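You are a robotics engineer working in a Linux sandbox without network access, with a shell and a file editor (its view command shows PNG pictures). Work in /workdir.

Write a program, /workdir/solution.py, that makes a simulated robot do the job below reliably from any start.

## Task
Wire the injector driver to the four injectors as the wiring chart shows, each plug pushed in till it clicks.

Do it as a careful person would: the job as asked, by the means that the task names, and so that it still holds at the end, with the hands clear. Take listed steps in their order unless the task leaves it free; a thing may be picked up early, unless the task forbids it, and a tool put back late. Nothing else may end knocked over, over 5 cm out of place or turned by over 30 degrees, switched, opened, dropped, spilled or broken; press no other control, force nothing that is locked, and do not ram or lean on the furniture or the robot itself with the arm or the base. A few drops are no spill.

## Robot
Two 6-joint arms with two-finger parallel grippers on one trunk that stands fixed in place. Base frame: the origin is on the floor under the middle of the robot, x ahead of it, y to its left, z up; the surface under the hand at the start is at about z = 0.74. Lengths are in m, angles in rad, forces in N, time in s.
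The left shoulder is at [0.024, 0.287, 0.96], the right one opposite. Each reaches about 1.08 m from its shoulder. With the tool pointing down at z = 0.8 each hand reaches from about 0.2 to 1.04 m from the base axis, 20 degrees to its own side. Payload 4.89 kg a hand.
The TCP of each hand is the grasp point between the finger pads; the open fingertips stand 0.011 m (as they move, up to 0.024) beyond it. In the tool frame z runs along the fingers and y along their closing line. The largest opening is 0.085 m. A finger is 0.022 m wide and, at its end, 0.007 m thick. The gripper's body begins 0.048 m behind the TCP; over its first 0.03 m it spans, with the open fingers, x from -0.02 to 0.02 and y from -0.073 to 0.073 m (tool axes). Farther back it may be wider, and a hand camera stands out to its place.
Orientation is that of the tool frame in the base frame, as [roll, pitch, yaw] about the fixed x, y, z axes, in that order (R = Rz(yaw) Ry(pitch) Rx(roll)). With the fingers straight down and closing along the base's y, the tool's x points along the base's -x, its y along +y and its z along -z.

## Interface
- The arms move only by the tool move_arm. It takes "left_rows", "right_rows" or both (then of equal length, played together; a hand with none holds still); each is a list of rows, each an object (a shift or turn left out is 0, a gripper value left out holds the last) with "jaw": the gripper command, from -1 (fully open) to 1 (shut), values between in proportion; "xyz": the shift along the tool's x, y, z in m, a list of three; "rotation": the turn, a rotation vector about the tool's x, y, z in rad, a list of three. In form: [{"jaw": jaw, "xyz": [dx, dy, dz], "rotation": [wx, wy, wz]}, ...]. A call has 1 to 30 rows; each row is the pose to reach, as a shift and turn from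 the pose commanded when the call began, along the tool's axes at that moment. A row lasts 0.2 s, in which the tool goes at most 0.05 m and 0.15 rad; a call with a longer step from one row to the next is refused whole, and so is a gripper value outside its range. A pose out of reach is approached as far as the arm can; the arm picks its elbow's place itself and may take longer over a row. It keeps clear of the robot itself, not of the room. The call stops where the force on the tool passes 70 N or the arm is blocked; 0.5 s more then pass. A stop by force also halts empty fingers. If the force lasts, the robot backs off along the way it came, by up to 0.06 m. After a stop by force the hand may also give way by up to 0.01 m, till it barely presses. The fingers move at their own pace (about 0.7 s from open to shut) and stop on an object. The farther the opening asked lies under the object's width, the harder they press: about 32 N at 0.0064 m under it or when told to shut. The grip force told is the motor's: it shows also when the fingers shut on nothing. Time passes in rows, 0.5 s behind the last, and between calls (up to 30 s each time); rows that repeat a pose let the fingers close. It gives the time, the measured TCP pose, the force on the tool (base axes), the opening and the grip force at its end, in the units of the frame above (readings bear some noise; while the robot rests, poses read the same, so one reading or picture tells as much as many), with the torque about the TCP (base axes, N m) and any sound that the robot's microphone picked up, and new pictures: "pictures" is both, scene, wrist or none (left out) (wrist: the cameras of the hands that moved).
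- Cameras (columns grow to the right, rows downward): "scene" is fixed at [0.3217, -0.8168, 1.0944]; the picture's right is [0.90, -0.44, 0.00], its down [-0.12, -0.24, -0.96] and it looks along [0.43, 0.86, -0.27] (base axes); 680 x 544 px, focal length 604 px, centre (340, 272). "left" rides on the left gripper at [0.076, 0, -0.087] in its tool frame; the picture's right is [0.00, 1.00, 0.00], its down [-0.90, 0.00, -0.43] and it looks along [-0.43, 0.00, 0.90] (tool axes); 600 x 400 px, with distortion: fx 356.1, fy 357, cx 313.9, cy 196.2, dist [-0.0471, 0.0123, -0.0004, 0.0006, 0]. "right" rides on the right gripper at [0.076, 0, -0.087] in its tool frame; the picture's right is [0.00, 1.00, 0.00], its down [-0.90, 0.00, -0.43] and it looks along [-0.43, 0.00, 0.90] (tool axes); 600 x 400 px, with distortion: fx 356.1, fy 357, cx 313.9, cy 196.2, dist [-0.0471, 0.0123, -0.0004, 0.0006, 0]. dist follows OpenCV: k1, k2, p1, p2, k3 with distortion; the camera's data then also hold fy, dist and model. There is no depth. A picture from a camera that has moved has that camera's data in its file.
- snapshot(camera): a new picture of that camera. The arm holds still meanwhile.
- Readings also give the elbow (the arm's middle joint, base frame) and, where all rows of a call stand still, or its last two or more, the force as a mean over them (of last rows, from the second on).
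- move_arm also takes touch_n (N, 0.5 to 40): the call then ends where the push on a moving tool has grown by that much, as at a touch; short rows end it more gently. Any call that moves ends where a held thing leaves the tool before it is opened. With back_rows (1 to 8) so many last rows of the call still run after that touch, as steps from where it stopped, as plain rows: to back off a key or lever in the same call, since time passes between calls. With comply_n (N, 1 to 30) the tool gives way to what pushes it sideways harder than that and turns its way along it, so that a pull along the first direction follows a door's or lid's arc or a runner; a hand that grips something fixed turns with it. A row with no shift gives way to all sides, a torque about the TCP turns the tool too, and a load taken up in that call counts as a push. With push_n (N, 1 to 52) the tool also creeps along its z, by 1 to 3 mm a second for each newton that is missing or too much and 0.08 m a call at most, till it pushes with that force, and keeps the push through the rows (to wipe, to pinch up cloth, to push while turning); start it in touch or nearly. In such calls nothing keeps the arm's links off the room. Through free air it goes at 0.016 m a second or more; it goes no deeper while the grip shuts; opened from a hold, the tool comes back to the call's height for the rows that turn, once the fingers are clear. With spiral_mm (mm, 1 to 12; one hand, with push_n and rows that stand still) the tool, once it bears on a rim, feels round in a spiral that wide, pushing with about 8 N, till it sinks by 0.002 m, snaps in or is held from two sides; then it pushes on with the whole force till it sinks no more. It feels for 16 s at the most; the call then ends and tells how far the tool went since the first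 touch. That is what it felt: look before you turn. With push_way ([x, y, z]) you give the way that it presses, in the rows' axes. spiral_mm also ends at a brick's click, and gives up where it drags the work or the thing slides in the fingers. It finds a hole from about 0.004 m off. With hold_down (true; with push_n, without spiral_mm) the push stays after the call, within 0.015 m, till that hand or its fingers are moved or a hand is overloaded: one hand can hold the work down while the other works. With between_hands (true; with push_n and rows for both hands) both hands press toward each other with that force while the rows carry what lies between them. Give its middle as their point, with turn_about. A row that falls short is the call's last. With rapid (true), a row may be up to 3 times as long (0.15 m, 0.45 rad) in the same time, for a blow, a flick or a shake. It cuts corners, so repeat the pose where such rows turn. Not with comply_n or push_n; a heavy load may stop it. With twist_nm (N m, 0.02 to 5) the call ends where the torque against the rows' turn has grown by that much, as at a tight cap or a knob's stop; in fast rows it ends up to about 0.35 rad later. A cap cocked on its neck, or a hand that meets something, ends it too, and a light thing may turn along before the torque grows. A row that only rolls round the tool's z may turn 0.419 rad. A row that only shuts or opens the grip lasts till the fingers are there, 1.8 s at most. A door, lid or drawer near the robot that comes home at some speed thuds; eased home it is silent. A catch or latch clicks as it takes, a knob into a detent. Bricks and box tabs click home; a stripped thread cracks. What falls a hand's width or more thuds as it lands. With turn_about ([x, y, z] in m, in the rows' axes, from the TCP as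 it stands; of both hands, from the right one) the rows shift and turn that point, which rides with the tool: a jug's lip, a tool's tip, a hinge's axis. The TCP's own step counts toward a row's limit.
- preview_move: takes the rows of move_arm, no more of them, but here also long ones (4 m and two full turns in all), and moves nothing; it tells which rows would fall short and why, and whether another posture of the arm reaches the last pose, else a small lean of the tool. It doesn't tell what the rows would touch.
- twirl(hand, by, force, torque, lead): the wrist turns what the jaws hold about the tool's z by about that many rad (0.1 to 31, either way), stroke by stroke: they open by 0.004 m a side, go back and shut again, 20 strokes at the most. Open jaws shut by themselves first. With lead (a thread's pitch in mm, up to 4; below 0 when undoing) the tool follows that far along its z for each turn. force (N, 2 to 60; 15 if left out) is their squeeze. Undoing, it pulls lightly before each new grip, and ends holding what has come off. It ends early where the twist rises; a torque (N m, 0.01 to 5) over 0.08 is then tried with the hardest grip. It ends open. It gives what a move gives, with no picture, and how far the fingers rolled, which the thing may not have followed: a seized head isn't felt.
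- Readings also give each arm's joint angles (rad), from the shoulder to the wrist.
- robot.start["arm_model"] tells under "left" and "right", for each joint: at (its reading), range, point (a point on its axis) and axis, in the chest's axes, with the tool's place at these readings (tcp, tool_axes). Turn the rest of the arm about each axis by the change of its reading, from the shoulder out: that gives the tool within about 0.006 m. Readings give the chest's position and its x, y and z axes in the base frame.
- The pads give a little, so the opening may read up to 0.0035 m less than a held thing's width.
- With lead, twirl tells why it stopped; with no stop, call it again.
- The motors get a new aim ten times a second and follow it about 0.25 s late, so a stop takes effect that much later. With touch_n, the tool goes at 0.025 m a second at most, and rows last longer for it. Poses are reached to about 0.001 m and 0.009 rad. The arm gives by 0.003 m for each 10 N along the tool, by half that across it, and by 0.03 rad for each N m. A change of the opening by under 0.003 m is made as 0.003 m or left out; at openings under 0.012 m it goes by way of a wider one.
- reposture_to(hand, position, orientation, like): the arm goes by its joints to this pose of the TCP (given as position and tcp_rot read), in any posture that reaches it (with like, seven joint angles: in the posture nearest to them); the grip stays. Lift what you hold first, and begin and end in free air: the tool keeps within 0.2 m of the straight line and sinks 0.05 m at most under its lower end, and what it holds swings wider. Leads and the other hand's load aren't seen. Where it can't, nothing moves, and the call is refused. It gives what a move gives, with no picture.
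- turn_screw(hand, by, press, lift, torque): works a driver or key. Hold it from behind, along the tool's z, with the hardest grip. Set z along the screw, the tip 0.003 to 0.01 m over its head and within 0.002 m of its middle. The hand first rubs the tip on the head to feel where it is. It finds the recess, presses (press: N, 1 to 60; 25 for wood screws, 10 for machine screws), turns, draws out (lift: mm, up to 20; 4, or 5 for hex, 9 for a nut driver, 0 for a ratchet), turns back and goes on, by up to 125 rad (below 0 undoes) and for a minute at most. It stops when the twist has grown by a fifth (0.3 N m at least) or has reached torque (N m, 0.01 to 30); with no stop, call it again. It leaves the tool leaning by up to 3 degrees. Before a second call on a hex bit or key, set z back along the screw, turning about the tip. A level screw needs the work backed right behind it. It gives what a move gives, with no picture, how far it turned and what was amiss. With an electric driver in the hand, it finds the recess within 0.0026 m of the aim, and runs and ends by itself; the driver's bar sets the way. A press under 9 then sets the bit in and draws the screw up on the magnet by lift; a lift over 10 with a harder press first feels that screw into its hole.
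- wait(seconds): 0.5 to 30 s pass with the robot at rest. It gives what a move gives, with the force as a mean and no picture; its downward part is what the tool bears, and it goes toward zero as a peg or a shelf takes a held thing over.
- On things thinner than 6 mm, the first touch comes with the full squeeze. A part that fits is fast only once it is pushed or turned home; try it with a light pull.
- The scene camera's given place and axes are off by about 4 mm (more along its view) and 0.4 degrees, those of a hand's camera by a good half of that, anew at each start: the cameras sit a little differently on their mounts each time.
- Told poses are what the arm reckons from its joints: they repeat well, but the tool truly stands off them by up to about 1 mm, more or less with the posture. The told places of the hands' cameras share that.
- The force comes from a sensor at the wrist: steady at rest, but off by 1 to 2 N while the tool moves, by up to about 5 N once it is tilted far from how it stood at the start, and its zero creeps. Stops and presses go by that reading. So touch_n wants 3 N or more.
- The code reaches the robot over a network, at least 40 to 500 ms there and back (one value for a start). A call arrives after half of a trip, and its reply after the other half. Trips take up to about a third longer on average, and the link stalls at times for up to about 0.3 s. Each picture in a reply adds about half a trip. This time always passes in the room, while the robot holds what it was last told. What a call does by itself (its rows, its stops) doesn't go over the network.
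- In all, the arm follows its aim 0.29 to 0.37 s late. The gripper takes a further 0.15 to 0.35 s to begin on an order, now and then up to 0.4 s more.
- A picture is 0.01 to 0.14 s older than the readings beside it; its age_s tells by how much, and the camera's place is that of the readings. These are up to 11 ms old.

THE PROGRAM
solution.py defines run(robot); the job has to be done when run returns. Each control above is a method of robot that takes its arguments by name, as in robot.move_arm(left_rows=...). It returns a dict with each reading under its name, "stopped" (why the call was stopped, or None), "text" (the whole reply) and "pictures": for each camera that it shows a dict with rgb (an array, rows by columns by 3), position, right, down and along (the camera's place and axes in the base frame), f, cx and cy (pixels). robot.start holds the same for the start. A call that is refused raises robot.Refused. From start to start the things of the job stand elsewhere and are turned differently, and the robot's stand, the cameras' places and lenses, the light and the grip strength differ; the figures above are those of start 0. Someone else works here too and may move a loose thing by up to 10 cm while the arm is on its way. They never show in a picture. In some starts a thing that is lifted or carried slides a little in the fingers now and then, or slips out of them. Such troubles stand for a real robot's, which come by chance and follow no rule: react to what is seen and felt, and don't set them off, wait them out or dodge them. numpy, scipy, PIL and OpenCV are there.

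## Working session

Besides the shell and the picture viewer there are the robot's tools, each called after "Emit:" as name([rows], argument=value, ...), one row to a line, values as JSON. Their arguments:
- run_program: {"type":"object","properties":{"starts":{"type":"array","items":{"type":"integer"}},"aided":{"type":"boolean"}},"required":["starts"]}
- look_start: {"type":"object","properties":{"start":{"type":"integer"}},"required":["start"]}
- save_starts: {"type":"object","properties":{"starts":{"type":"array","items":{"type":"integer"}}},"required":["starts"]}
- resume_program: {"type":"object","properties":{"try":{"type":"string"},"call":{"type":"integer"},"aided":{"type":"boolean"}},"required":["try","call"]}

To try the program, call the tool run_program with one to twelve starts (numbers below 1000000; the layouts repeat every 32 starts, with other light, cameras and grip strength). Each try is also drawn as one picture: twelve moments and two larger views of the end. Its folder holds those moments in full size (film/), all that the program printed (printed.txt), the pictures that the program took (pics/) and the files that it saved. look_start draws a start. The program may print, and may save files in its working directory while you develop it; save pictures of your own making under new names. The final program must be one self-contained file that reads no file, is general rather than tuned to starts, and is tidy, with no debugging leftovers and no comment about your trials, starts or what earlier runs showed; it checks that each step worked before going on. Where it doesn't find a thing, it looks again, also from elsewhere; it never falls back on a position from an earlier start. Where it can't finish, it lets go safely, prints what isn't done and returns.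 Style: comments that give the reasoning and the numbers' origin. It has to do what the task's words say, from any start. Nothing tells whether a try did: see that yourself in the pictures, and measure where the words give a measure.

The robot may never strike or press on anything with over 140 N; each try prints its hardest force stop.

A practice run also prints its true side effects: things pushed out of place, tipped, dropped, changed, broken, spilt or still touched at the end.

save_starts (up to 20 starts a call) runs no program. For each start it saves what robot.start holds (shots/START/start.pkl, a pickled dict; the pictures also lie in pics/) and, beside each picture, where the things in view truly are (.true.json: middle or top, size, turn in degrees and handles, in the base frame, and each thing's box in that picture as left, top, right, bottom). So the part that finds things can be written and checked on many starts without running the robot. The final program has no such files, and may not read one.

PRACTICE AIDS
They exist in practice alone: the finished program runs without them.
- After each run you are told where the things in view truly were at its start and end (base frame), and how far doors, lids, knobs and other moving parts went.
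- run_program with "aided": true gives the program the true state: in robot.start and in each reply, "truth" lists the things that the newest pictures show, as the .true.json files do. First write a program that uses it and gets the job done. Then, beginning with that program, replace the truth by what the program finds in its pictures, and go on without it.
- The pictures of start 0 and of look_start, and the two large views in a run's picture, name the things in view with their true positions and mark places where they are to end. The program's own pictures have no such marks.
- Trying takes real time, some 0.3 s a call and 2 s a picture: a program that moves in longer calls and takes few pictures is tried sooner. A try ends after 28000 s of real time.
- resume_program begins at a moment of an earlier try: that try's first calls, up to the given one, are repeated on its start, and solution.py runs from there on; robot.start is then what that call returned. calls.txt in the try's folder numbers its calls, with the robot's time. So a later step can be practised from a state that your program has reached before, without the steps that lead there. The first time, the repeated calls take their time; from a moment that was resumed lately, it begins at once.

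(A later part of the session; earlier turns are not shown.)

```bash
cd /workdir && ls && ls src dev runs | head -80 && cat src/a_base.py
```

```text
dev
pics
runs
shots
solution.py
src
start0
v
dev:
F.pkl
base0.py
c0.pkl
geo.py
lib.py
m1.py
m2.py
m3.py
m4.py
m5.py
mont.py
t1.py
t2.py
t3.py
t4.py

runs:
003_start0
004_start0
005_start0
006_start1
006_start10
006_start11
006_start12
006_start2
006_start3
006_start4
006_start5
006_start6
006_start7
006_start8
006_start9

src:
a_base.py
b_sockets.py
c_chart.py
d_plugs.py
hooks.py
m_motion.py
t_survey.py
"""Wire the injector driver to the four injectors as the wiring chart shows.

Both hand cameras are first calibrated on their own fingers. They then find the two rows of
sockets and read the chart. Lead by lead, the left hand takes the round plug and the right hand
the square one; each plug is lined up with its socket by sight, pushed in till it clicks and
tried with a light pull. A last look checks all eight plugs.

Lengths are in m, angles in rad, forces in N. Sizes of the parts were measured in calibrated
close-up pictures; those of the robot come from its description.
"""
import itertools
from dataclasses import dataclass, field
from functools import cached_property

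import cv2
import numpy as np
from scipy import ndimage
from scipy.optimize import least_squares
from scipy.spatial import cKDTree
from scipy.spatial.transform import Rotation

# ---------------------------------------------------------------- geometry

X, Y, Z = np.eye(3)
DEG = np.pi / 180
HANDS = ("left", "right")
BENCH_GUESS = 0.74          # from the robot's description; the sockets' height refines it


def turn(vector):
    return Rotation.from_rotvec(vector).as_matrix()


def unit(v):
    return v / np.maximum(np.linalg.norm(v, axis=-1, keepdims=True), 1e-12)


def wrap(angle):
    return (angle + np.pi) % (2 * np.pi) - np.pi


class Pose:
    """A rigid frame: origin p and axes R (columns)."""

    def __init__(self, p=(0, 0, 0), R=np.eye(3)):
        self.p, self.R = np.array(p, float), np.array(R, float)

    def __call__(self, points):
        return np.asarray(points) @ self.R.T + self.p

    def __mul__(self, other):
        return Pose(self(other.p), self.R @ other.R)

    def local(self, points):
        return (np.asarray(points) - self.p) @ self.R

    def inverse(self):
        return Pose(-self.p @ self.R, self.R.T)

    def moved(self, shift):
        return Pose(self.p + shift, self.R)

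    def nudged(self, step):
        """Shifted by step[:3] and turned by step[3:], both in its own axes."""
        return self * Pose(step[:3], turn(step[3:]))

    def step_to(self, other):
        return np.r_[self.local(other.p), Rotation.from_matrix(self.R.T @ other.R).as_rotvec()]

    @property
    def heading(self):
        return np.arctan2(self.R[1, 0], self.R[0, 0])


def level(p, heading):
    return Pose(p, turn(heading * Z))


def tool_axes(heading=0.0, pitch=0.0, roll=0.0):
    """Fingers down and the camera looking along heading; pitch swings the fingertips ahead,
    roll swings them to the left."""
    return turn(heading * Z) @ turn(roll * X) @ turn(-pitch * Y) @ np.diag([-1.0, 1.0, -1.0])


# ---------------------------------------------------------------- cameras

# A hand camera's place and axes (right, down, along) in its tool frame, as described.
NOMINAL_MOUNT = Pose([0.0758, 0, -0.087], Rotation.from_euler("xyz", [-0.445, 0, np.pi / 2]).as_matrix())


def camera_at(place, heading=0.0, pitch=0.0):
    """The tool pose that puts its camera at this place."""
    axes = tool_axes(heading, pitch)
    return Pose(np.asarray(place) - axes @ NOMINAL_MOUNT.p, axes)


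def sample(image, pixels):
    return ndimage.map_coordinates(image, [pixels[..., 1], pixels[..., 0]], order=1, mode="nearest")


def peak_offset(before, at, after):
    """Where the parabola through three equally spaced values peaks."""
    return np.clip(0.5 * (before - after) / np.minimum(before - 2 * at + after, -1e-9), -1, 1)


# Hue (degrees) at which each lead's colour fades in, is full, still full, and has faded out. The
# bench (205) and the driver's housing (200) lie just short of the blue lead (218).
HUES = {"red": (-25, -15, 14, 24), "yellow": (26, 35, 62, 75),
        "green": (105, 120, 160, 172), "blue": (206, 213, 240, 255)}
COLOURS = tuple(HUES)
BENCH_COLOUR = np.array([0.86, 1.0, 1.09])      # red : green : blue where grey things look grey


class View:
    """A picture with the pose of the camera that took it."""

    def __init__(self, picture, camera, white=(1, 1, 1)):
        self.picture, self.camera, self.white = picture, camera, white
        self.rgb = np.asarray(picture["rgb"], np.float32) / np.float32(white)
        self.grey = self.rgb.mean(2)
        self.K = np.array([[picture["f"], 0, picture["cx"]],
                           [0, picture.get("fy", picture["f"]), picture["cy"]], [0, 0, 1]])
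        self.dist = np.array(picture.get("dist", np.zeros(5)), float)

    @cached_property
    def value(self):
        return self.rgb.max(2)

    @cached_property
    def tint(self):
        """For each lead, how much of its colour each pixel has."""
        hue = cv2.cvtColor(cv2.GaussianBlur(self.rgb, (0, 0), 0.6), cv2.COLOR_RGB2HSV)[..., 0]
        chroma = self.value - self.rgb.min(2)
        return {colour: np.float32(chroma * np.interp((hue + 60) % 360 - 60, band, [0, 1, 1, 0]))
                for colour, band in HUES.items()}

    @cached_property
    def mask(self):
        """The leads are 60 to 80 % saturated, in a glare 30 %; the bench 20 %."""
        return {colour: np.float32(tint > 0.25 * self.value + 9) for colour, tint in self.tint.items()}

    def shows(self, points, margin=0):
        pixels = self.project(points)
        return ((pixels > margin) & (pixels < np.subtract(self.grey.shape[::-1], margin + 1))).all(-1)

    def project(self, points, camera=None):
        q = (camera or self.camera).local(points)
        depth = np.maximum(q[..., 2], 1e-4)
        x, y = np.clip(q[..., 0] / depth, -3, 3), np.clip(q[..., 1] / depth, -3, 3)
        k1, k2, p1, p2, k3 = self.dist
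        r = x * x + y * y
        gain = 1 + r * (k1 + r * (k2 + r * k3))
        u = x * gain + 2 * p1 * x * y + p2 * (r + 2 * x * x)
        v = y * gain + p1 * (r + 2 * y * y) + 2 * p2 * x * y
        return np.stack([u * self.K[0, 0] + self.K[0, 2], v * self.K[1, 1] + self.K[1, 2]], -1)

    def rays(self, pixels):
        q = cv2.undistortPoints(np.array(pixels, float).reshape(-1, 1, 2), self.K, self.dist)[:, 0]
        return np.c_[q, np.ones(len(q))] @ self.camera.R.T

    def on_plane(self, pixels, point, normal=Z):
        rays = self.rays(pixels)
        return self.camera.p + rays * ((point - self.camera.p) @ normal / (rays @ normal))[:, None]

    def resample(self, image, points):
        """The image's values at a grid of points in space; 0 outside the picture."""
        pixels = self.project(points).astype(np.float32)
        return cv2.remap(image, pixels[..., 0], pixels[..., 1], cv2.INTER_LINEAR)


def find_edges(image, pixels, normals, reach):
    """The steepest rise of the image along each normal: its pixel and its slope."""
    steps = np.arange(-reach - 1, reach + 1.01, 0.25)
    profile = sample(image, pixels[:, None] + steps[:, None] * normals[:, None])
    slope = 4 * ndimage.gaussian_filter1d(profile, 3, axis=1, order=1, mode="nearest")
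    i, k = np.arange(len(pixels)), slope[:, 4:-4].argmax(1) + 4
    offset = steps[k] + 0.25 * peak_offset(slope[i, k - 1], slope[i, k], slope[i, k + 1])
    return pixels + offset[:, None] * normals, slope[i, k]


def finger_outline(opening):
    """Points on the outline of the open finger pads (tool frame), the edges' directions and
    their outer sides. A pad is 22 x 37.3 x 6.5 mm, with rounded corners at its tip."""
    y = opening / 2
    edges = [([-0.011, y, -0.024], [-0.011, y, 0.004], 14, -X),
             ([-0.007, y, 0.0104], [0.007, y, 0.0104], 8, Z),
             ([0.00914, y + 0.001, 0.0095], [0.00914, y + 0.0055, 0.0095], 6, X),
             ([0.011, y + 0.00645, -0.003], [0.011, y + 0.00645, 0.005], 4, Y),
             ([-0.011, y + 0.0008, -0.0269], [-0.011, y + 0.0024, -0.0269], 3, -Z)]
    rows = [np.array([point, np.subtract(b, a), outside]) * [1, side, 1]
            for side in (-1, 1) for a, b, count, outside in edges for point in np.linspace(a, b, count)]
    return np.array(rows).transpose(1, 0, 2)


def calibrate_mount(picture, opening):
    """The camera's true pose in the tool frame, from where it sees the open fingers, and the
    share of their outline that agrees. Mounts are off by some 2.5 mm and 0.25 degrees."""
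    view = View(picture, NOMINAL_MOUNT)
    bright = cv2.GaussianBlur(view.value, (0, 0), 0.7)
    points, along, outside = finger_outline(opening)
    pixels = view.project(points)
    normals = unit((view.project(points + 0.01 * along) - pixels)[:, ::-1] * [1, -1])
    normals *= np.sign(((view.project(points + 0.001 * outside) - pixels) * normals).sum(1))[:, None]

    shifts = np.mgrid[-32:33, -32:33].reshape(2, -1).T[:, None]
    contrast = np.log((sample(bright, pixels + shifts + 2 * normals) + 10)
                      / (sample(bright, pixels + shifts - 2 * normals) + 10)).clip(-0.3, 0.7)
    found, weight, step = pixels.copy(), np.ones(len(pixels)), np.zeros(6)
    for finger in (points[:, 1] < 0, points[:, 1] > 0):
        found[finger] += shifts[contrast[:, finger].mean(1).argmax(), 0]

    def miss(step):
        return ((view.project(points, NOMINAL_MOUNT.nudged(step)) - found) * normals).sum(1)

    spread = np.repeat([0.0025, 0.004], 3)
    for loss, reach in (("soft_l1", 4), ("soft_l1", 2), ("cauchy", 2)):
        step = least_squares(lambda s: np.r_[miss(s) * weight / 0.25, s / spread], step,
                             x_scale=0.001, loss=loss, f_scale=1.5).x
        found, slope = find_edges(bright, view.project(points, NOMINAL_MOUNT.nudged(step)), normals, reach)
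        weight = slope > 10
    return NOMINAL_MOUNT.nudged(step), np.mean(weight & (abs(miss(step)) < 0.5))
```

```bash
cd /workdir && cat src/b_sockets.py src/c_chart.py
```

```text
# ---------------------------------------------------------------- sockets

@dataclass(frozen=True)
class Kind:
    """One end of a lead, and the row of sockets that takes it."""
    name: str
    hand: str
    labels: str         # printed by the sockets, from the robot's left to its right
    pitch: float        # from socket to socket
    height: float       # of the sockets over the bench
    width: float        # of the plug's body


ROUND = Kind("round", "left", "ABCD", 0.048, 0.045, 0.016)
SQUARE = Kind("square", "right", "1234", 0.054, 0.1285, 0.018)
KINDS = (SQUARE, ROUND)


def socket_poses(kind, row):
    """The four sockets of a row. Like the row's, their x points into the face."""
    return [row.moved(row.R[:, 1] * kind.pitch * (1.5 - i)) for i in range(4)]


def face_grid(half, step):
    ticks = np.arange(-round(half / step), round(half / step) + 1) * step
    return ticks[None, :, None] * Y + ticks[:, None, None] * Z


def socket_pattern(kind, grid):
    """How a socket looks: a dark 9.5 mm hole in a grey panel, or a black 13.4 x 8 mm slot with
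    a darker lip in a light 22 x 18 mm plate on a black head."""
    y, z = abs(grid[..., 1]), abs(grid[..., 2])

    def inside(distance):
        return np.clip(0.5 - distance / 0.0008, 0, 1)

    if kind is ROUND:
        return np.float32(1 - inside(np.hypot(y, z) - 0.00475))
    return np.float32(inside(np.maximum(y - 0.011, z - 0.009))
                      - 0.3 * inside(np.maximum(y - 0.0077, z - 0.005))
                      - 0.8 * inside(np.maximum(y - 0.0067, z - 0.004)))


def match_socket(view, kind, socket, reach=0.004, half=0.009):
    """The pixel of the socket expected at this pose, and how well it matches (up to 1)."""
    step = 0.0004
    pattern = socket_pattern(kind, face_grid(half, step))
    patch = view.resample(view.grey, socket(face_grid(half + reach, step)))
    score = cv2.matchTemplate(patch, pattern, cv2.TM_CCOEFF_NORMED)
    i, j = np.add(np.unravel_index(score[1:-1, 1:-1].argmax(), score[1:-1, 1:-1].shape), 1)
    middle = len(score) // 2
    y, z = j - middle + peak_offset(*score[i, j - 1:j + 2]), i - middle + peak_offset(*score[i - 1:i + 2, j])
    return view.project(socket([0, y * step, z * step])), float(score[i, j])


def find_row(view, kind):
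    """A first pose for a row: four dark spots like its sockets, in line at its height and pitch."""
    log = np.log(view.grey + 15)
    spots = []
    for size in (1.5, 2.5, 4.0):
        dark = cv2.GaussianBlur(log, (0, 0), 1.6 * size) - cv2.GaussianBlur(log, (0, 0), size)
        spots.append(np.argwhere((dark == ndimage.maximum_filter(dark, 7)) & (dark > 0.04))[:, ::-1])
    spots = np.vstack(spots)
    if len(spots) < 4:
        return None
    plane = (BENCH_GUESS + kind.height) * Z
    places, scores = [], []
    for place in view.on_plane(spots, plane):
        if 0.08 < view.camera.local(place)[2] < 0.7 and place[0] - view.camera.p[0] > 0.05:
            pixel, score = match_socket(view, kind, level(place, 0), reach=0.002, half=0.012)
            if score > 0.6:
                places.append(view.on_plane(pixel, plane)[0])
                scores.append(score)
    places, scores = np.array(places), np.array(scores)
    best, best_score = None, 0.7
    for first, last in itertools.permutations(places, 2):
        span = first - last
        stretch = abs(np.linalg.norm(span) / (3 * kind.pitch) - 1)
        if stretch > 0.05 or unit(span)[1] < 0.8:
            continue
        near = np.linalg.norm(np.linspace(first, last, 4)[:, None] - places, axis=2) < 0.003
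        score = (near * scores).max(1).mean() - stretch
        if near.any(1).all() and score > best_score:
            best, best_score = level((first + last) / 2, np.arctan2(-span[0], span[1])), score
    return best


def refine_row(views, kind, row):
    """The row's pose from several close views, or None if they don't bear it out."""
    for _ in range(2):
        seen = []
        for view in views:
            for i, socket in enumerate(socket_poses(kind, row)):
                pixel, score = match_socket(view, kind, socket, reach=0.008)
                if score > 0.8:
                    seen.append((view, i, pixel))
        if len(seen) < 6 or len({i for _, i, _ in seen}) < 4:
            return None

        def miss(x):
            sockets = socket_poses(kind, level(x[:3], x[3]))
            return np.concatenate([view.project(sockets[i].p) - pixel for view, i, pixel in seen])

        x = least_squares(miss, np.r_[row.p, row.heading], x_scale=0.001, loss="soft_l1").x
        row = level(x[:3], x[3])
    return row if np.median(abs(miss(x))) < 2 else None


# ---------------------------------------------------------------- the chart

def arc(x, y, rx, ry, start, end):
    angles = np.linspace(start, end, 12) * DEG
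    return list(zip(x + rx * np.cos(angles), y - ry * np.sin(angles)))


# The labels as pen strokes in a unit square (x to the right, y down).
STROKES = {
    "A": [[(0, 1), (0.5, 0), (1, 1)], [(0.17, 0.7), (0.83, 0.7)]],
    "B": [[(0, 0.48), (0, 0)] + arc(0.55, 0.24, 0.37, 0.24, 90, -90),
          arc(0.6, 0.74, 0.4, 0.26, 90, -90) + [(0, 1), (0, 0.48), (0.6, 0.48)]],
    "C": [arc(0.55, 0.5, 0.55, 0.5, 35, 325)],
    "D": [[(0, 1), (0, 0)] + arc(0.4, 0.5, 0.6, 0.5, 90, -90) + [(0, 1)]],
    "1": [[(0.05, 0.2), (0.52, 0), (0.52, 1)], [(0, 1), (1, 1)]],
    "2": [arc(0.5, 0.26, 0.48, 0.26, 165, -35) + [(0.15, 0.78), (0, 1), (1, 1)]],
    "3": [arc(0.48, 0.24, 0.46, 0.24, 160, -95), arc(0.5, 0.74, 0.5, 0.26, 95, -165)],
    "4": [[(0.76, 1), (0.76, 0), (0.62, 0), (0, 0.74), (1, 0.74)]],
}


def squared(ink):
    """Ink cropped and stretched to a standard square, with zero mean and unit length."""
    x, y, width, height = cv2.boundingRect(np.uint8(ink > 0.5))
    small = cv2.resize(np.float32(ink[y:y + height, x:x + width]), (24, 24), interpolation=cv2.INTER_AREA)
    small = cv2.GaussianBlur(small, (0, 0), 1.2).ravel()
    return unit(small - small.mean())


def drawn(label):
    lines = [np.int32(np.array(stroke) * [55, 80] + 12) for stroke in STROKES[label]]
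    return squared(cv2.polylines(np.zeros((104, 80), np.uint8), lines, False, 1, 15))


def find_bar(view, colour):
    """The two ends of the longest straight bar of this colour on white card."""
    best, best_length = None, 50
    for contour in cv2.findContours(np.uint8(view.mask[colour]), cv2.RETR_EXTERNAL, cv2.CHAIN_APPROX_NONE)[0]:
        middle, (length, width), angle = cv2.minAreaRect(contour)
        if length < width:
            length, width, angle = width, length, angle + 90
        if length < best_length or not 9 * width < length or cv2.contourArea(contour) < 0.6 * length * width:
            continue
        way = np.array([np.cos(angle * DEG), np.sin(angle * DEG)])
        line = middle + np.linspace(-0.5, 0.5, 21)[:, None] * length * way
        beside = np.vstack([line + side * (width / 2 + 3) * way[::-1] * [1, -1] for side in (-1, 1)])
        card = np.array([np.percentile(sample(view.rgb[..., k], beside), 70) for k in range(3)])
        if card.min() > 0.8 * card.max() and card[2] < 1.14 * card[0]:
            best, best_length = line[[0, -1]], length
    return best


def read_chart(view):
    """For each lead's colour the index of its socket in either row, or None if that isn't clear.
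    Each line of the chart is a letter, a coloured bar and a digit."""
    bars = {colour: find_bar(view, colour) for colour in COLOURS}
    if any(bar is None for bar in bars.values()):
        return None
    for colour, bar in bars.items():        # the reader's left end first
        first, second = view.rays(bar)
        bars[colour] = bar if np.cross(first, second)[2] < 0 else bar[::-1]
    order = sorted(COLOURS, key=lambda colour: -unit(view.rays(bars[colour].mean(0)))[0, 2])
    # Straightened, a bar is 4.4 times as long as the lines are apart.
    ends = np.float32([(x, 60 + 60 * line) for line in range(4) for x in (80, 344)])
    straighten = cv2.findHomography(np.vstack([bars[colour] for colour in order]), ends)[0]
    if straighten is None:
        return None
    sheet = cv2.warpPerspective(view.grey, straighten, (424, 300), flags=cv2.INTER_CUBIC)
    wiring = {colour: {} for colour in COLOURS}
    for kind, column in ((ROUND, 55), (SQUARE, 369)):
        scores = []
        for line in range(4):
            cell = sheet[60 * line + 30:60 * line + 91, column - 30:column + 31]
            marks, count = ndimage.label(cell < np.percentile(cell, [3, 80]).mean())
            central = np.bincount(marks[19:42, 19:42].ravel(), minlength=count + 2)[1:]
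            if central.max() < 30:
                return None
            glyph = squared(marks == central.argmax() + 1)
            scores.append([glyph @ drawn(label) for label in kind.labels])
        ranked = sorted((sum(scores[line][i] for line, i in enumerate(choice)), choice)
                        for choice in itertools.permutations(range(4)))
        if ranked[-1][0] < 4 * 0.6 or ranked[-1][0] - ranked[-2][0] < 0.15:
            return None
        for colour, i in zip(order, ranked[-1][1]):
            wiring[colour][kind] = i
    return wiring
```

```bash
cd /workdir && cat src/d_plugs.py src/m_motion.py src/t_survey.py src/hooks.py; cat dev/lib.py dev/mont.py
```

```text
# ---------------------------------------------------------------- plugs

# A plug's frame has its origin in the middle of the coloured body, x toward the nose and, on the
# square plug, z toward the metal latch, which has to be on top in the socket.
BODY = {ROUND: 0.0135, SQUARE: 0.013}       # half the body's length
NOSE = 0.010
BOOT = 0.012
PLUG_RADIUS = 0.008
LEAD_RADIUS = 0.0023


def ring(x, radius):
    angles = np.linspace(0, 2 * np.pi, 24, endpoint=False)
    return np.c_[np.full(24, x), radius * np.cos(angles), radius * np.sin(angles)]


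def grid(xs, ys, zs):
    return np.array(list(itertools.product(xs, ys, zs)), float)


def rounded_box(half, radius):
    corner = np.subtract(half, radius) + radius * unit(grid(*[[0, 1]] * 3)[1:])
    return np.vstack([corner * signs for signs in grid(*[[-1, 1]] * 3)])


BODY_SHAPE = {ROUND: np.vstack([ring(-0.0135, 0.0068), ring(-0.0115, 0.008), ring(0.012, 0.008), ring(0.0135, 0.0073)]),
              SQUARE: rounded_box([0.013, 0.009, 0.008], 0.0016)}
BOOT_SHAPE = {kind: np.vstack([ring(-half, 0.0048), ring(-half - BOOT, 0.0027)]) for kind, half in BODY.items()}


@dataclass
class Plug:
    colour: str
    kind: Kind
    pose: Pose
    quality: float      # share of its outline that the picture bore out
    misfit: float       # mean distance of the outline from the picture's edges, in pixels


def outline(view, shape, pose):
    """Points of a convex shape on its outline in the picture, their pixels and outward normals."""
    pixels = view.project(pose(shape))
    hull = cv2.convexHull(np.float32(pixels), returnPoints=False)[:, 0]
    hull = np.r_[hull, hull[0]]
    sides = np.diff(pixels[hull], axis=0)
    run_up = np.r_[0, np.cumsum(np.linalg.norm(sides, axis=1))]
    at = np.interp(np.arange(0.1, run_up[-1], 1.5), run_up, np.arange(len(hull)))
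    k, share = at.astype(int), at[:, None] % 1
    points = shape[hull[k]] * (1 - share) + shape[hull[k + 1]] * share
    return points, view.project(pose(points)), unit(sides[k, ::-1] * [1, -1])


def clear_of(pixels, rim):
    return np.array([cv2.pointPolygonTest(np.float32(rim), (u, v), True) < -2 for u, v in pixels])


def fit_plug(view, colour, kind, pose, spread, reaches=(4, 3, 2), expected=None):
    """Fit the outlines of the coloured body and of the black boot to the picture, starting from
    pose. spread tells how far the plug may be from the expected pose (shifts, then turns)."""
    expected = expected or pose
    for reach in reaches:
        body, boot = outline(view, BODY_SHAPE[kind], pose), outline(view, BOOT_SHAPE[kind], pose)
        from_behind = pose.local(view.camera.p)[0] < -0.03
        parts = []
        for (points, pixels, normals), image, seen in (
                (body, -view.tint[colour], clear_of(body[1], boot[1])),
                (boot, view.value, clear_of(boot[1], body[1]) | from_behind)):
            found, slope = find_edges(image, pixels, normals, reach)
            weight = (slope > 5) & view.shows(pose(points), 3)
            parts.append([array[seen] for array in (points, normals, found, weight)])
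        points, normals, found, weight = (np.concatenate(arrays) for arrays in zip(*parts))

        def miss(step):
            return ((view.project(expected.nudged(step)(points)) - found) * normals).sum(1)

        def residuals(step):
            # Neighbouring edge points err together, so each counts for little; far ones hardly.
            m = miss(step)
            return np.r_[weight * m / np.sqrt(1 + (2 * m / reach) ** 2), step / spread]

        step = least_squares(residuals, expected.step_to(pose), x_scale=spread, max_nfev=12).x
        pose = expected.nudged(step)
    distance = np.where(weight, abs(miss(step)), 2).clip(0, 2)
    return Plug(colour, kind, pose, np.mean(distance < 1), distance.mean())


def latch_seen(view, plug, quarter_turns=0):
    """Whether the latch shows, as a patch without the plug's colour, on that face of the plug;
    None if the face is turned away."""
    face = plug.pose.nudged([0, 0, 0, quarter_turns * np.pi / 2, 0, 0])
    if unit(face.local(view.camera.p))[2] < 0.4:
        return None
    tint = view.tint[plug.colour]
    patch = sample(tint, view.project(face(grid([0.004, 0.006, 0.008], [-0.001, 0, 0.001], [0.0088]))))
    plain = sample(tint, view.project(face(grid([-0.009, -0.006, -0.003], [-0.004, 0, 0.004], [0.008]))))
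    return np.percentile(patch, 75) < 0.5 * np.percentile(plain, 75)


LYING = np.array([0.005, 0.005, 0.0006, 0.02, 0.03, 0.3])       # spread of a plug that lies on the bench


def find_plugs(view, colour, bench):
    """The plugs of this colour on the bench, best first; each is fitted as either kind."""
    mask = view.mask[colour]
    holes, _ = ndimage.label(mask == 0)
    solid = np.uint8((mask > 0) | (np.bincount(holes.ravel())[holes] < 500))        # fill the latch in
    thickness = cv2.distanceTransform(solid, cv2.DIST_L2, 5)
    pixels = np.argwhere((thickness > 2.9) & (ndimage.maximum_filter(thickness, 81) < 34))[:, ::-1]
    if not len(pixels):
        return []
    places = view.on_plane(pixels, (bench + PLUG_RADIUS) * Z)
    radius = thickness[pixels[:, 1], pixels[:, 0]] * view.camera.local(places)[:, 2] / view.K[0, 0]
    places = places[(radius > 0.004) & (radius < 0.015)]
    places = places[np.unique(np.round(places[:, :2] / 0.003), axis=0, return_index=True)[1]][:600]
    if not len(places):
        return []

    # What a plug shows: a body of its colour with none beside it, a black boot, and its lead.
    black = np.float32(view.value < 0.6 * np.percentile(view.value, 60)) * (1 - mask)
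    probes = [(mask, grid([-0.011, -0.004, 0.004, 0.011], [-0.0055, 0.0055], [0.003])),
              (black, grid([-0.023, -0.0205, -0.018], [-0.001, 0.001], [0.001])),
              (1 - mask, np.vstack([grid([-0.01, 0, 0.01], [-0.016, 0.016], [0]), grid([0.023], [-0.005, 0, 0.005], [0])])),
              (cv2.dilate(mask, np.ones((3, 3))), grid([-0.034, -0.031], [0], [0]))]
    headings = np.arange(0, 360, 10) * DEG
    turns = Rotation.from_rotvec(headings[:, None] * Z).as_matrix()
    score = np.prod([0.15 + 0.85 * sample(image, view.project(
        places[:, None, None] + np.einsum("hij,pj->hpi", turns, points))).mean(2) for image, points in probes], 0)
    plugs = []
    while score.max() > 0.3 and len(plugs) < 4:
        i, k = np.unravel_index(score.argmax(), score.shape)
        score[np.linalg.norm(places - places[i], axis=1) < 0.018] = 0
        plugs.append({kind: fit_plug(view, colour, kind, level(places[i], headings[k]), LYING) for kind in KINDS})
    plugs = [fits for fits in plugs if max(plug.quality for plug in fits.values()) > 0.55]
    return sorted(plugs, key=lambda fits: min(plug.misfit for plug in fits.values()))


# ---------------------------------------------------------------- the arms

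FULL_OPEN = 0.085


class Arms:
    """Moves the hands to poses in the base frame and keeps their latest readings and pictures."""

    def __init__(self, robot):
        self.robot, self.reply = robot, robot.start
        self.aim = {hand: self.pose(hand) for hand in HANDS}    # rows count from the commanded pose
        self.mount = {hand: NOMINAL_MOUNT for hand in HANDS}
        self.white = {hand: (1, 1, 1) for hand in HANDS}
        self.sounds = []

    def pose(self, hand):
        axes = Rotation.from_euler("xyz", self.reply[hand + "_tcp_rot"]).as_matrix()
        return Pose(self.reply[hand + "_position"], axes)

    def force(self, hand):
        return np.array(self.reply.get(hand + "_mean force", self.reply[hand + "_contact_force"]))

    def opening(self, hand):
        return self.reply[hand + "_gripper_width"]

    def look(self, hand):
        picture = self.robot.snapshot(camera=hand)["pictures"][hand]
        return View(picture, self.pose(hand) * self.mount[hand], self.white[hand])

    def move(self, goals, step=0.04, opening=None, rest=0, **options):
        """Take each hand of goals through its pose or its list of poses, in step with the other.
        step is the longest shift in a row, opening (by hand) sets the fingers, and rest is a
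        number of still rows at the end. Tells whether the move ran to its end."""
        paths = {hand: [self.aim[hand]] + (goal if isinstance(goal, list) else [goal])
                 for hand, goal in goals.items()}
        poses = {hand: [] for hand in goals}
        for leg in range(1, max(map(len, paths.values()))):
            starts = {hand: path[min(leg, len(path)) - 1] for hand, path in paths.items()}
            steps = {hand: starts[hand].step_to(path[min(leg, len(path) - 1)]) for hand, path in paths.items()}
            count = 1 + int(max(max(np.linalg.norm(s[:3]) / step, np.linalg.norm(s[3:]) / 0.14)
                                for s in steps.values()))
            for hand in goals:
                poses[hand] += [starts[hand].nudged(steps[hand] * k / count) for k in range(1, count + 1)]
        for hand in goals:
            poses[hand] += poses[hand][-1:] * rest
        while any(poses.values()):
            if not self.play({hand: some[:30] for hand, some in poses.items()}, opening or {}, options):
                return False
            poses = {hand: some[30:] for hand, some in poses.items()}
        return True

    def play(self, poses, opening, options):
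        rows = {}
        for hand, some in poses.items():
            jaw = {"jaw": float(np.clip(1 - 2 * opening[hand] / FULL_OPEN, -1, 1))} if hand in opening else {}
            steps = [self.aim[hand].step_to(pose) for pose in some]
            rows[hand + "_rows"] = [{"xyz": s[:3].tolist(), "rotation": s[3:].tolist(), **jaw} for s in steps]
        self.reply = self.robot.move_arm(**rows, **options)
        self.sounds += [line for line in self.reply["text"].splitlines() if line.startswith("heard")]
        for hand, some in poses.items():
            # After a stop the robot goes on from where it stands, as it does when it fell short.
            short = np.linalg.norm(self.pose(hand).p - some[-1].p) > 0.012
            self.aim[hand] = self.pose(hand) if self.reply["stopped"] or short else some[-1]
        return not self.reply["stopped"]

    def hold(self, hands, opening=None, rest=2):
        """Stand still, to let the fingers move or to read the mean force."""
        return self.move({hand: self.aim[hand] for hand in hands}, opening=opening, rest=rest)


def run(robot):
    arms=Arms(robot)
    arms.move({'left':camera_at([0.50,0.10,1.05],0,32*DEG),'right':camera_at([0.50,-0.22,1.08],0,35*DEG)},rest=1)
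    rows={}
    for kind in KINDS:
        h=kind.hand; v=arms.look(h); arms.mount[h],q=calibrate_mount(v.picture,arms.opening(h)); v.camera=arms.pose(h)*arms.mount[h]
        rows[kind]=find_row(v,kind); print(' ',h,q,rows[kind] and (rows[kind].p,rows[kind].heading))
    V={k:[] for k in KINDS}
    for back,up,pitch in((0.13,0.17,15),(0.17,0.08,42)):
        arms.move({k.hand:camera_at(rows[k]([-back,0,up]),rows[k].heading,pitch*DEG) for k in KINDS},rest=1)
        for k in KINDS: V[k].append(arms.look(k.hand))
    for k in KINDS:
        rows[k]=refine_row(V[k],k,rows[k]); print('ROW',k.name,rows[k].p.round(4).tolist(),round(rows[k].heading,4))
    r=rows[ROUND]; mid=level((r.p+rows[SQUARE].p)/2*[1,1,0]+[0,0,0.74],r.heading)
    arms.move({'left':camera_at(mid([-0.2,0.30,0.36]),mid.heading,-10*DEG),'right':camera_at(mid([-0.08,-0.05,0.30]),mid.heading,45*DEG)},rest=1)
    arms.look('right')
    arms.move({'left':camera_at(mid([-0.2,0.22,0.36]),mid.heading,-8*DEG),'right':camera_at(mid([-0.2,-0.14,0.36]),mid.heading,-8*DEG)},rest=1)
    arms.look('left');arms.look('right')

# ---------------------------------------------------------------- DEV HOOKS
import pickle as _pk, inspect as _insp, time as _time
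_LOG=[]
def _caller():
    return '/'.join(f.function for f in _insp.stack(0)[2:6][::-1] if f.function not in('move','hold','play','<dictcomp>','<listcomp>','run','_run','<module>'))
_look0=Arms.look; _play0=Arms.play
def _look(self,hand):
    v=_look0(self,hand); p=dict(v.picture); p['rgb']=cv2.imencode('.png',np.asarray(p['rgb']))[1].tobytes(); t=self.pose(hand)
    v.n=len(_LOG)
    _LOG.append(dict(n=len(_LOG),hand=hand,pic=p,tool=(t.p,t.R),mount=(self.mount[hand].p,self.mount[hand].R),white=self.white[hand],opening=self.opening(hand),tag=_caller(),truth=self.reply.get('truth'),clock=self.reply['clock']))
    _C[0]+=1
    print('  #%d [view %d %s %s]'%(_C[0],v.n,hand,_LOG[-1]['tag'].split('/')[-1])); return v
_C=[0]
def _play(self,poses,opening,options):
    r=_play0(self,poses,opening,options); R=self.reply; _C[0]+=1
    ex=[l for l in R['text'].split('\n') if not l.startswith(('clock','left_','right_','chest','left joints','right joints'))]
    s='  #%d t%.0f %s'%(_C[0],R['clock'],_caller().split('/')[-1])
    for h in poses:
        t=self.pose(h); s+=' | %s %s e%s a%.0f F%s w%.1f'%(h[0],(t.p*1e3).round(1).tolist(),((t.p-poses[h][-1].p)*1e3).round(1).tolist(),1e3*np.linalg.norm(t.step_to(poses[h][-1])[3:]),self.force(h).round(1).tolist(),self.opening(h)*1e3)
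    print(s.replace(', ',' '),*(['!!']+[e[:150] for e in ex] if ex else [])); return r
Arms.look=_look; Arms.play=_play
_run0=run
import builtins as _b, traceback as _tb
_OUT=[]
def print(*a): _OUT.append(' '.join(map(str,a)))
def run(robot):
    t=_time.process_time()
    try: _run0(robot)
    except Exception:
        print('CRASH',_tb.format_exc()); raise
    finally:
        _pk.dump(_LOG,open('views.pkl','wb')); open('log.txt','w').write('\n'.join(_OUT)+'\n')
        _b.print('\n'.join([l for l in _OUT if not l.startswith(' ')][-3:])[-400:],'| cpu %.0f'%(_time.process_time()-t))
from mont import *
import time
np.set_printoptions(suppress=True,linewidth=160)
for _f in sorted(glob.glob('/workdir/src/[a-r]_*.py')): exec(compile(open(_f).read(),_f,'exec'))
def views(run):
    out=[]
    for d in pickle.load(open(glob.glob(f'/workdir/runs/{run}')[0]+'/views.pkl','rb')):
        p=dict(d['pic']); p['rgb']=cv2.imdecode(np.frombuffer(p['rgb'],np.uint8),1)
        v=View(p,Pose(*d['tool'])*Pose(*d['mount']),d['white']); v.d=d; v.tool=Pose(*d['tool']); v.n=d['n']; v.tag=d['tag']; v.hand=d['hand']; v.raw=p['rgb']; out.append(v)
    return out
def truth(s):
    T={}
    for c in ['scene','left','right']:
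        for t in json.load(open(f'/workdir/shots/{s%32}/pics/000_{c}.true.json'))['things']: T[t['name']]=t
    return T
def wb(v,v0=None):
    b=np.median(np.float32((v0 or v).picture['rgb'])[20:200,150:450].reshape(-1,3),0); w=b/b[1]/BENCH_COLOUR
    u=View(v.picture,v.camera,w); return u
def drawplug(im,v,pl,Zm=1,col=(255,0,255)):
    for sh in(BODY_SHAPE,BOOT_SHAPE):
        px=outline(v,sh[pl.kind],pl.pose)[1]; cv2.polylines(im,[np.int32(((px+.5)*Zm-.5)*16)],True,col,1,cv2.LINE_AA,4)
import pickle, numpy as np, cv2, sys
def load(s): return pickle.load(open(f'/workdir/shots/{s}/start.pkl','rb'))
def mont(ims, n):
    h=max(i.shape[0] for i in ims); w=max(i.shape[1] for i in ims)
    ims=[cv2.copyMakeBorder(i,0,h-i.shape[0],0,w-i.shape[1],cv2.BORDER_CONSTANT) for i in ims]
    while len(ims)%n: ims.append(np.zeros_like(ims[0]))
    return np.vstack([np.hstack(ims[i:i+n]) for i in range(0,len(ims),n)])
def save(name,im): cv2.imwrite('/workdir/v/'+name+'.png', im[...,::-1] if im.ndim==3 else im)
def lab(im,t):
    im=np.ascontiguousarray(im).copy(); cv2.putText(im,str(t),(3,18),0,0.6,(255,0,255),2); return im
import glob, json, os
def pic(path):
    d=json.load(open(path[:-4]+'.json'))
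    for k in('position','right','down','along','dist'):
        if k in d: d[k]=np.array(d[k],float)
    d['rgb']=cv2.imread(path)[...,::-1].copy(); d['name']=os.path.basename(path)[:-4]
    return d
def rundir(n): return glob.glob('/workdir/runs/%03d_*'%n)[0]
def P(n,name): return pic(rundir(n)+'/pics/'+name+'.png')
def pics(n,cam='*'): return [pic(p) for p in sorted(glob.glob(rundir(n)+f'/pics/*_{cam}.png'))]
```

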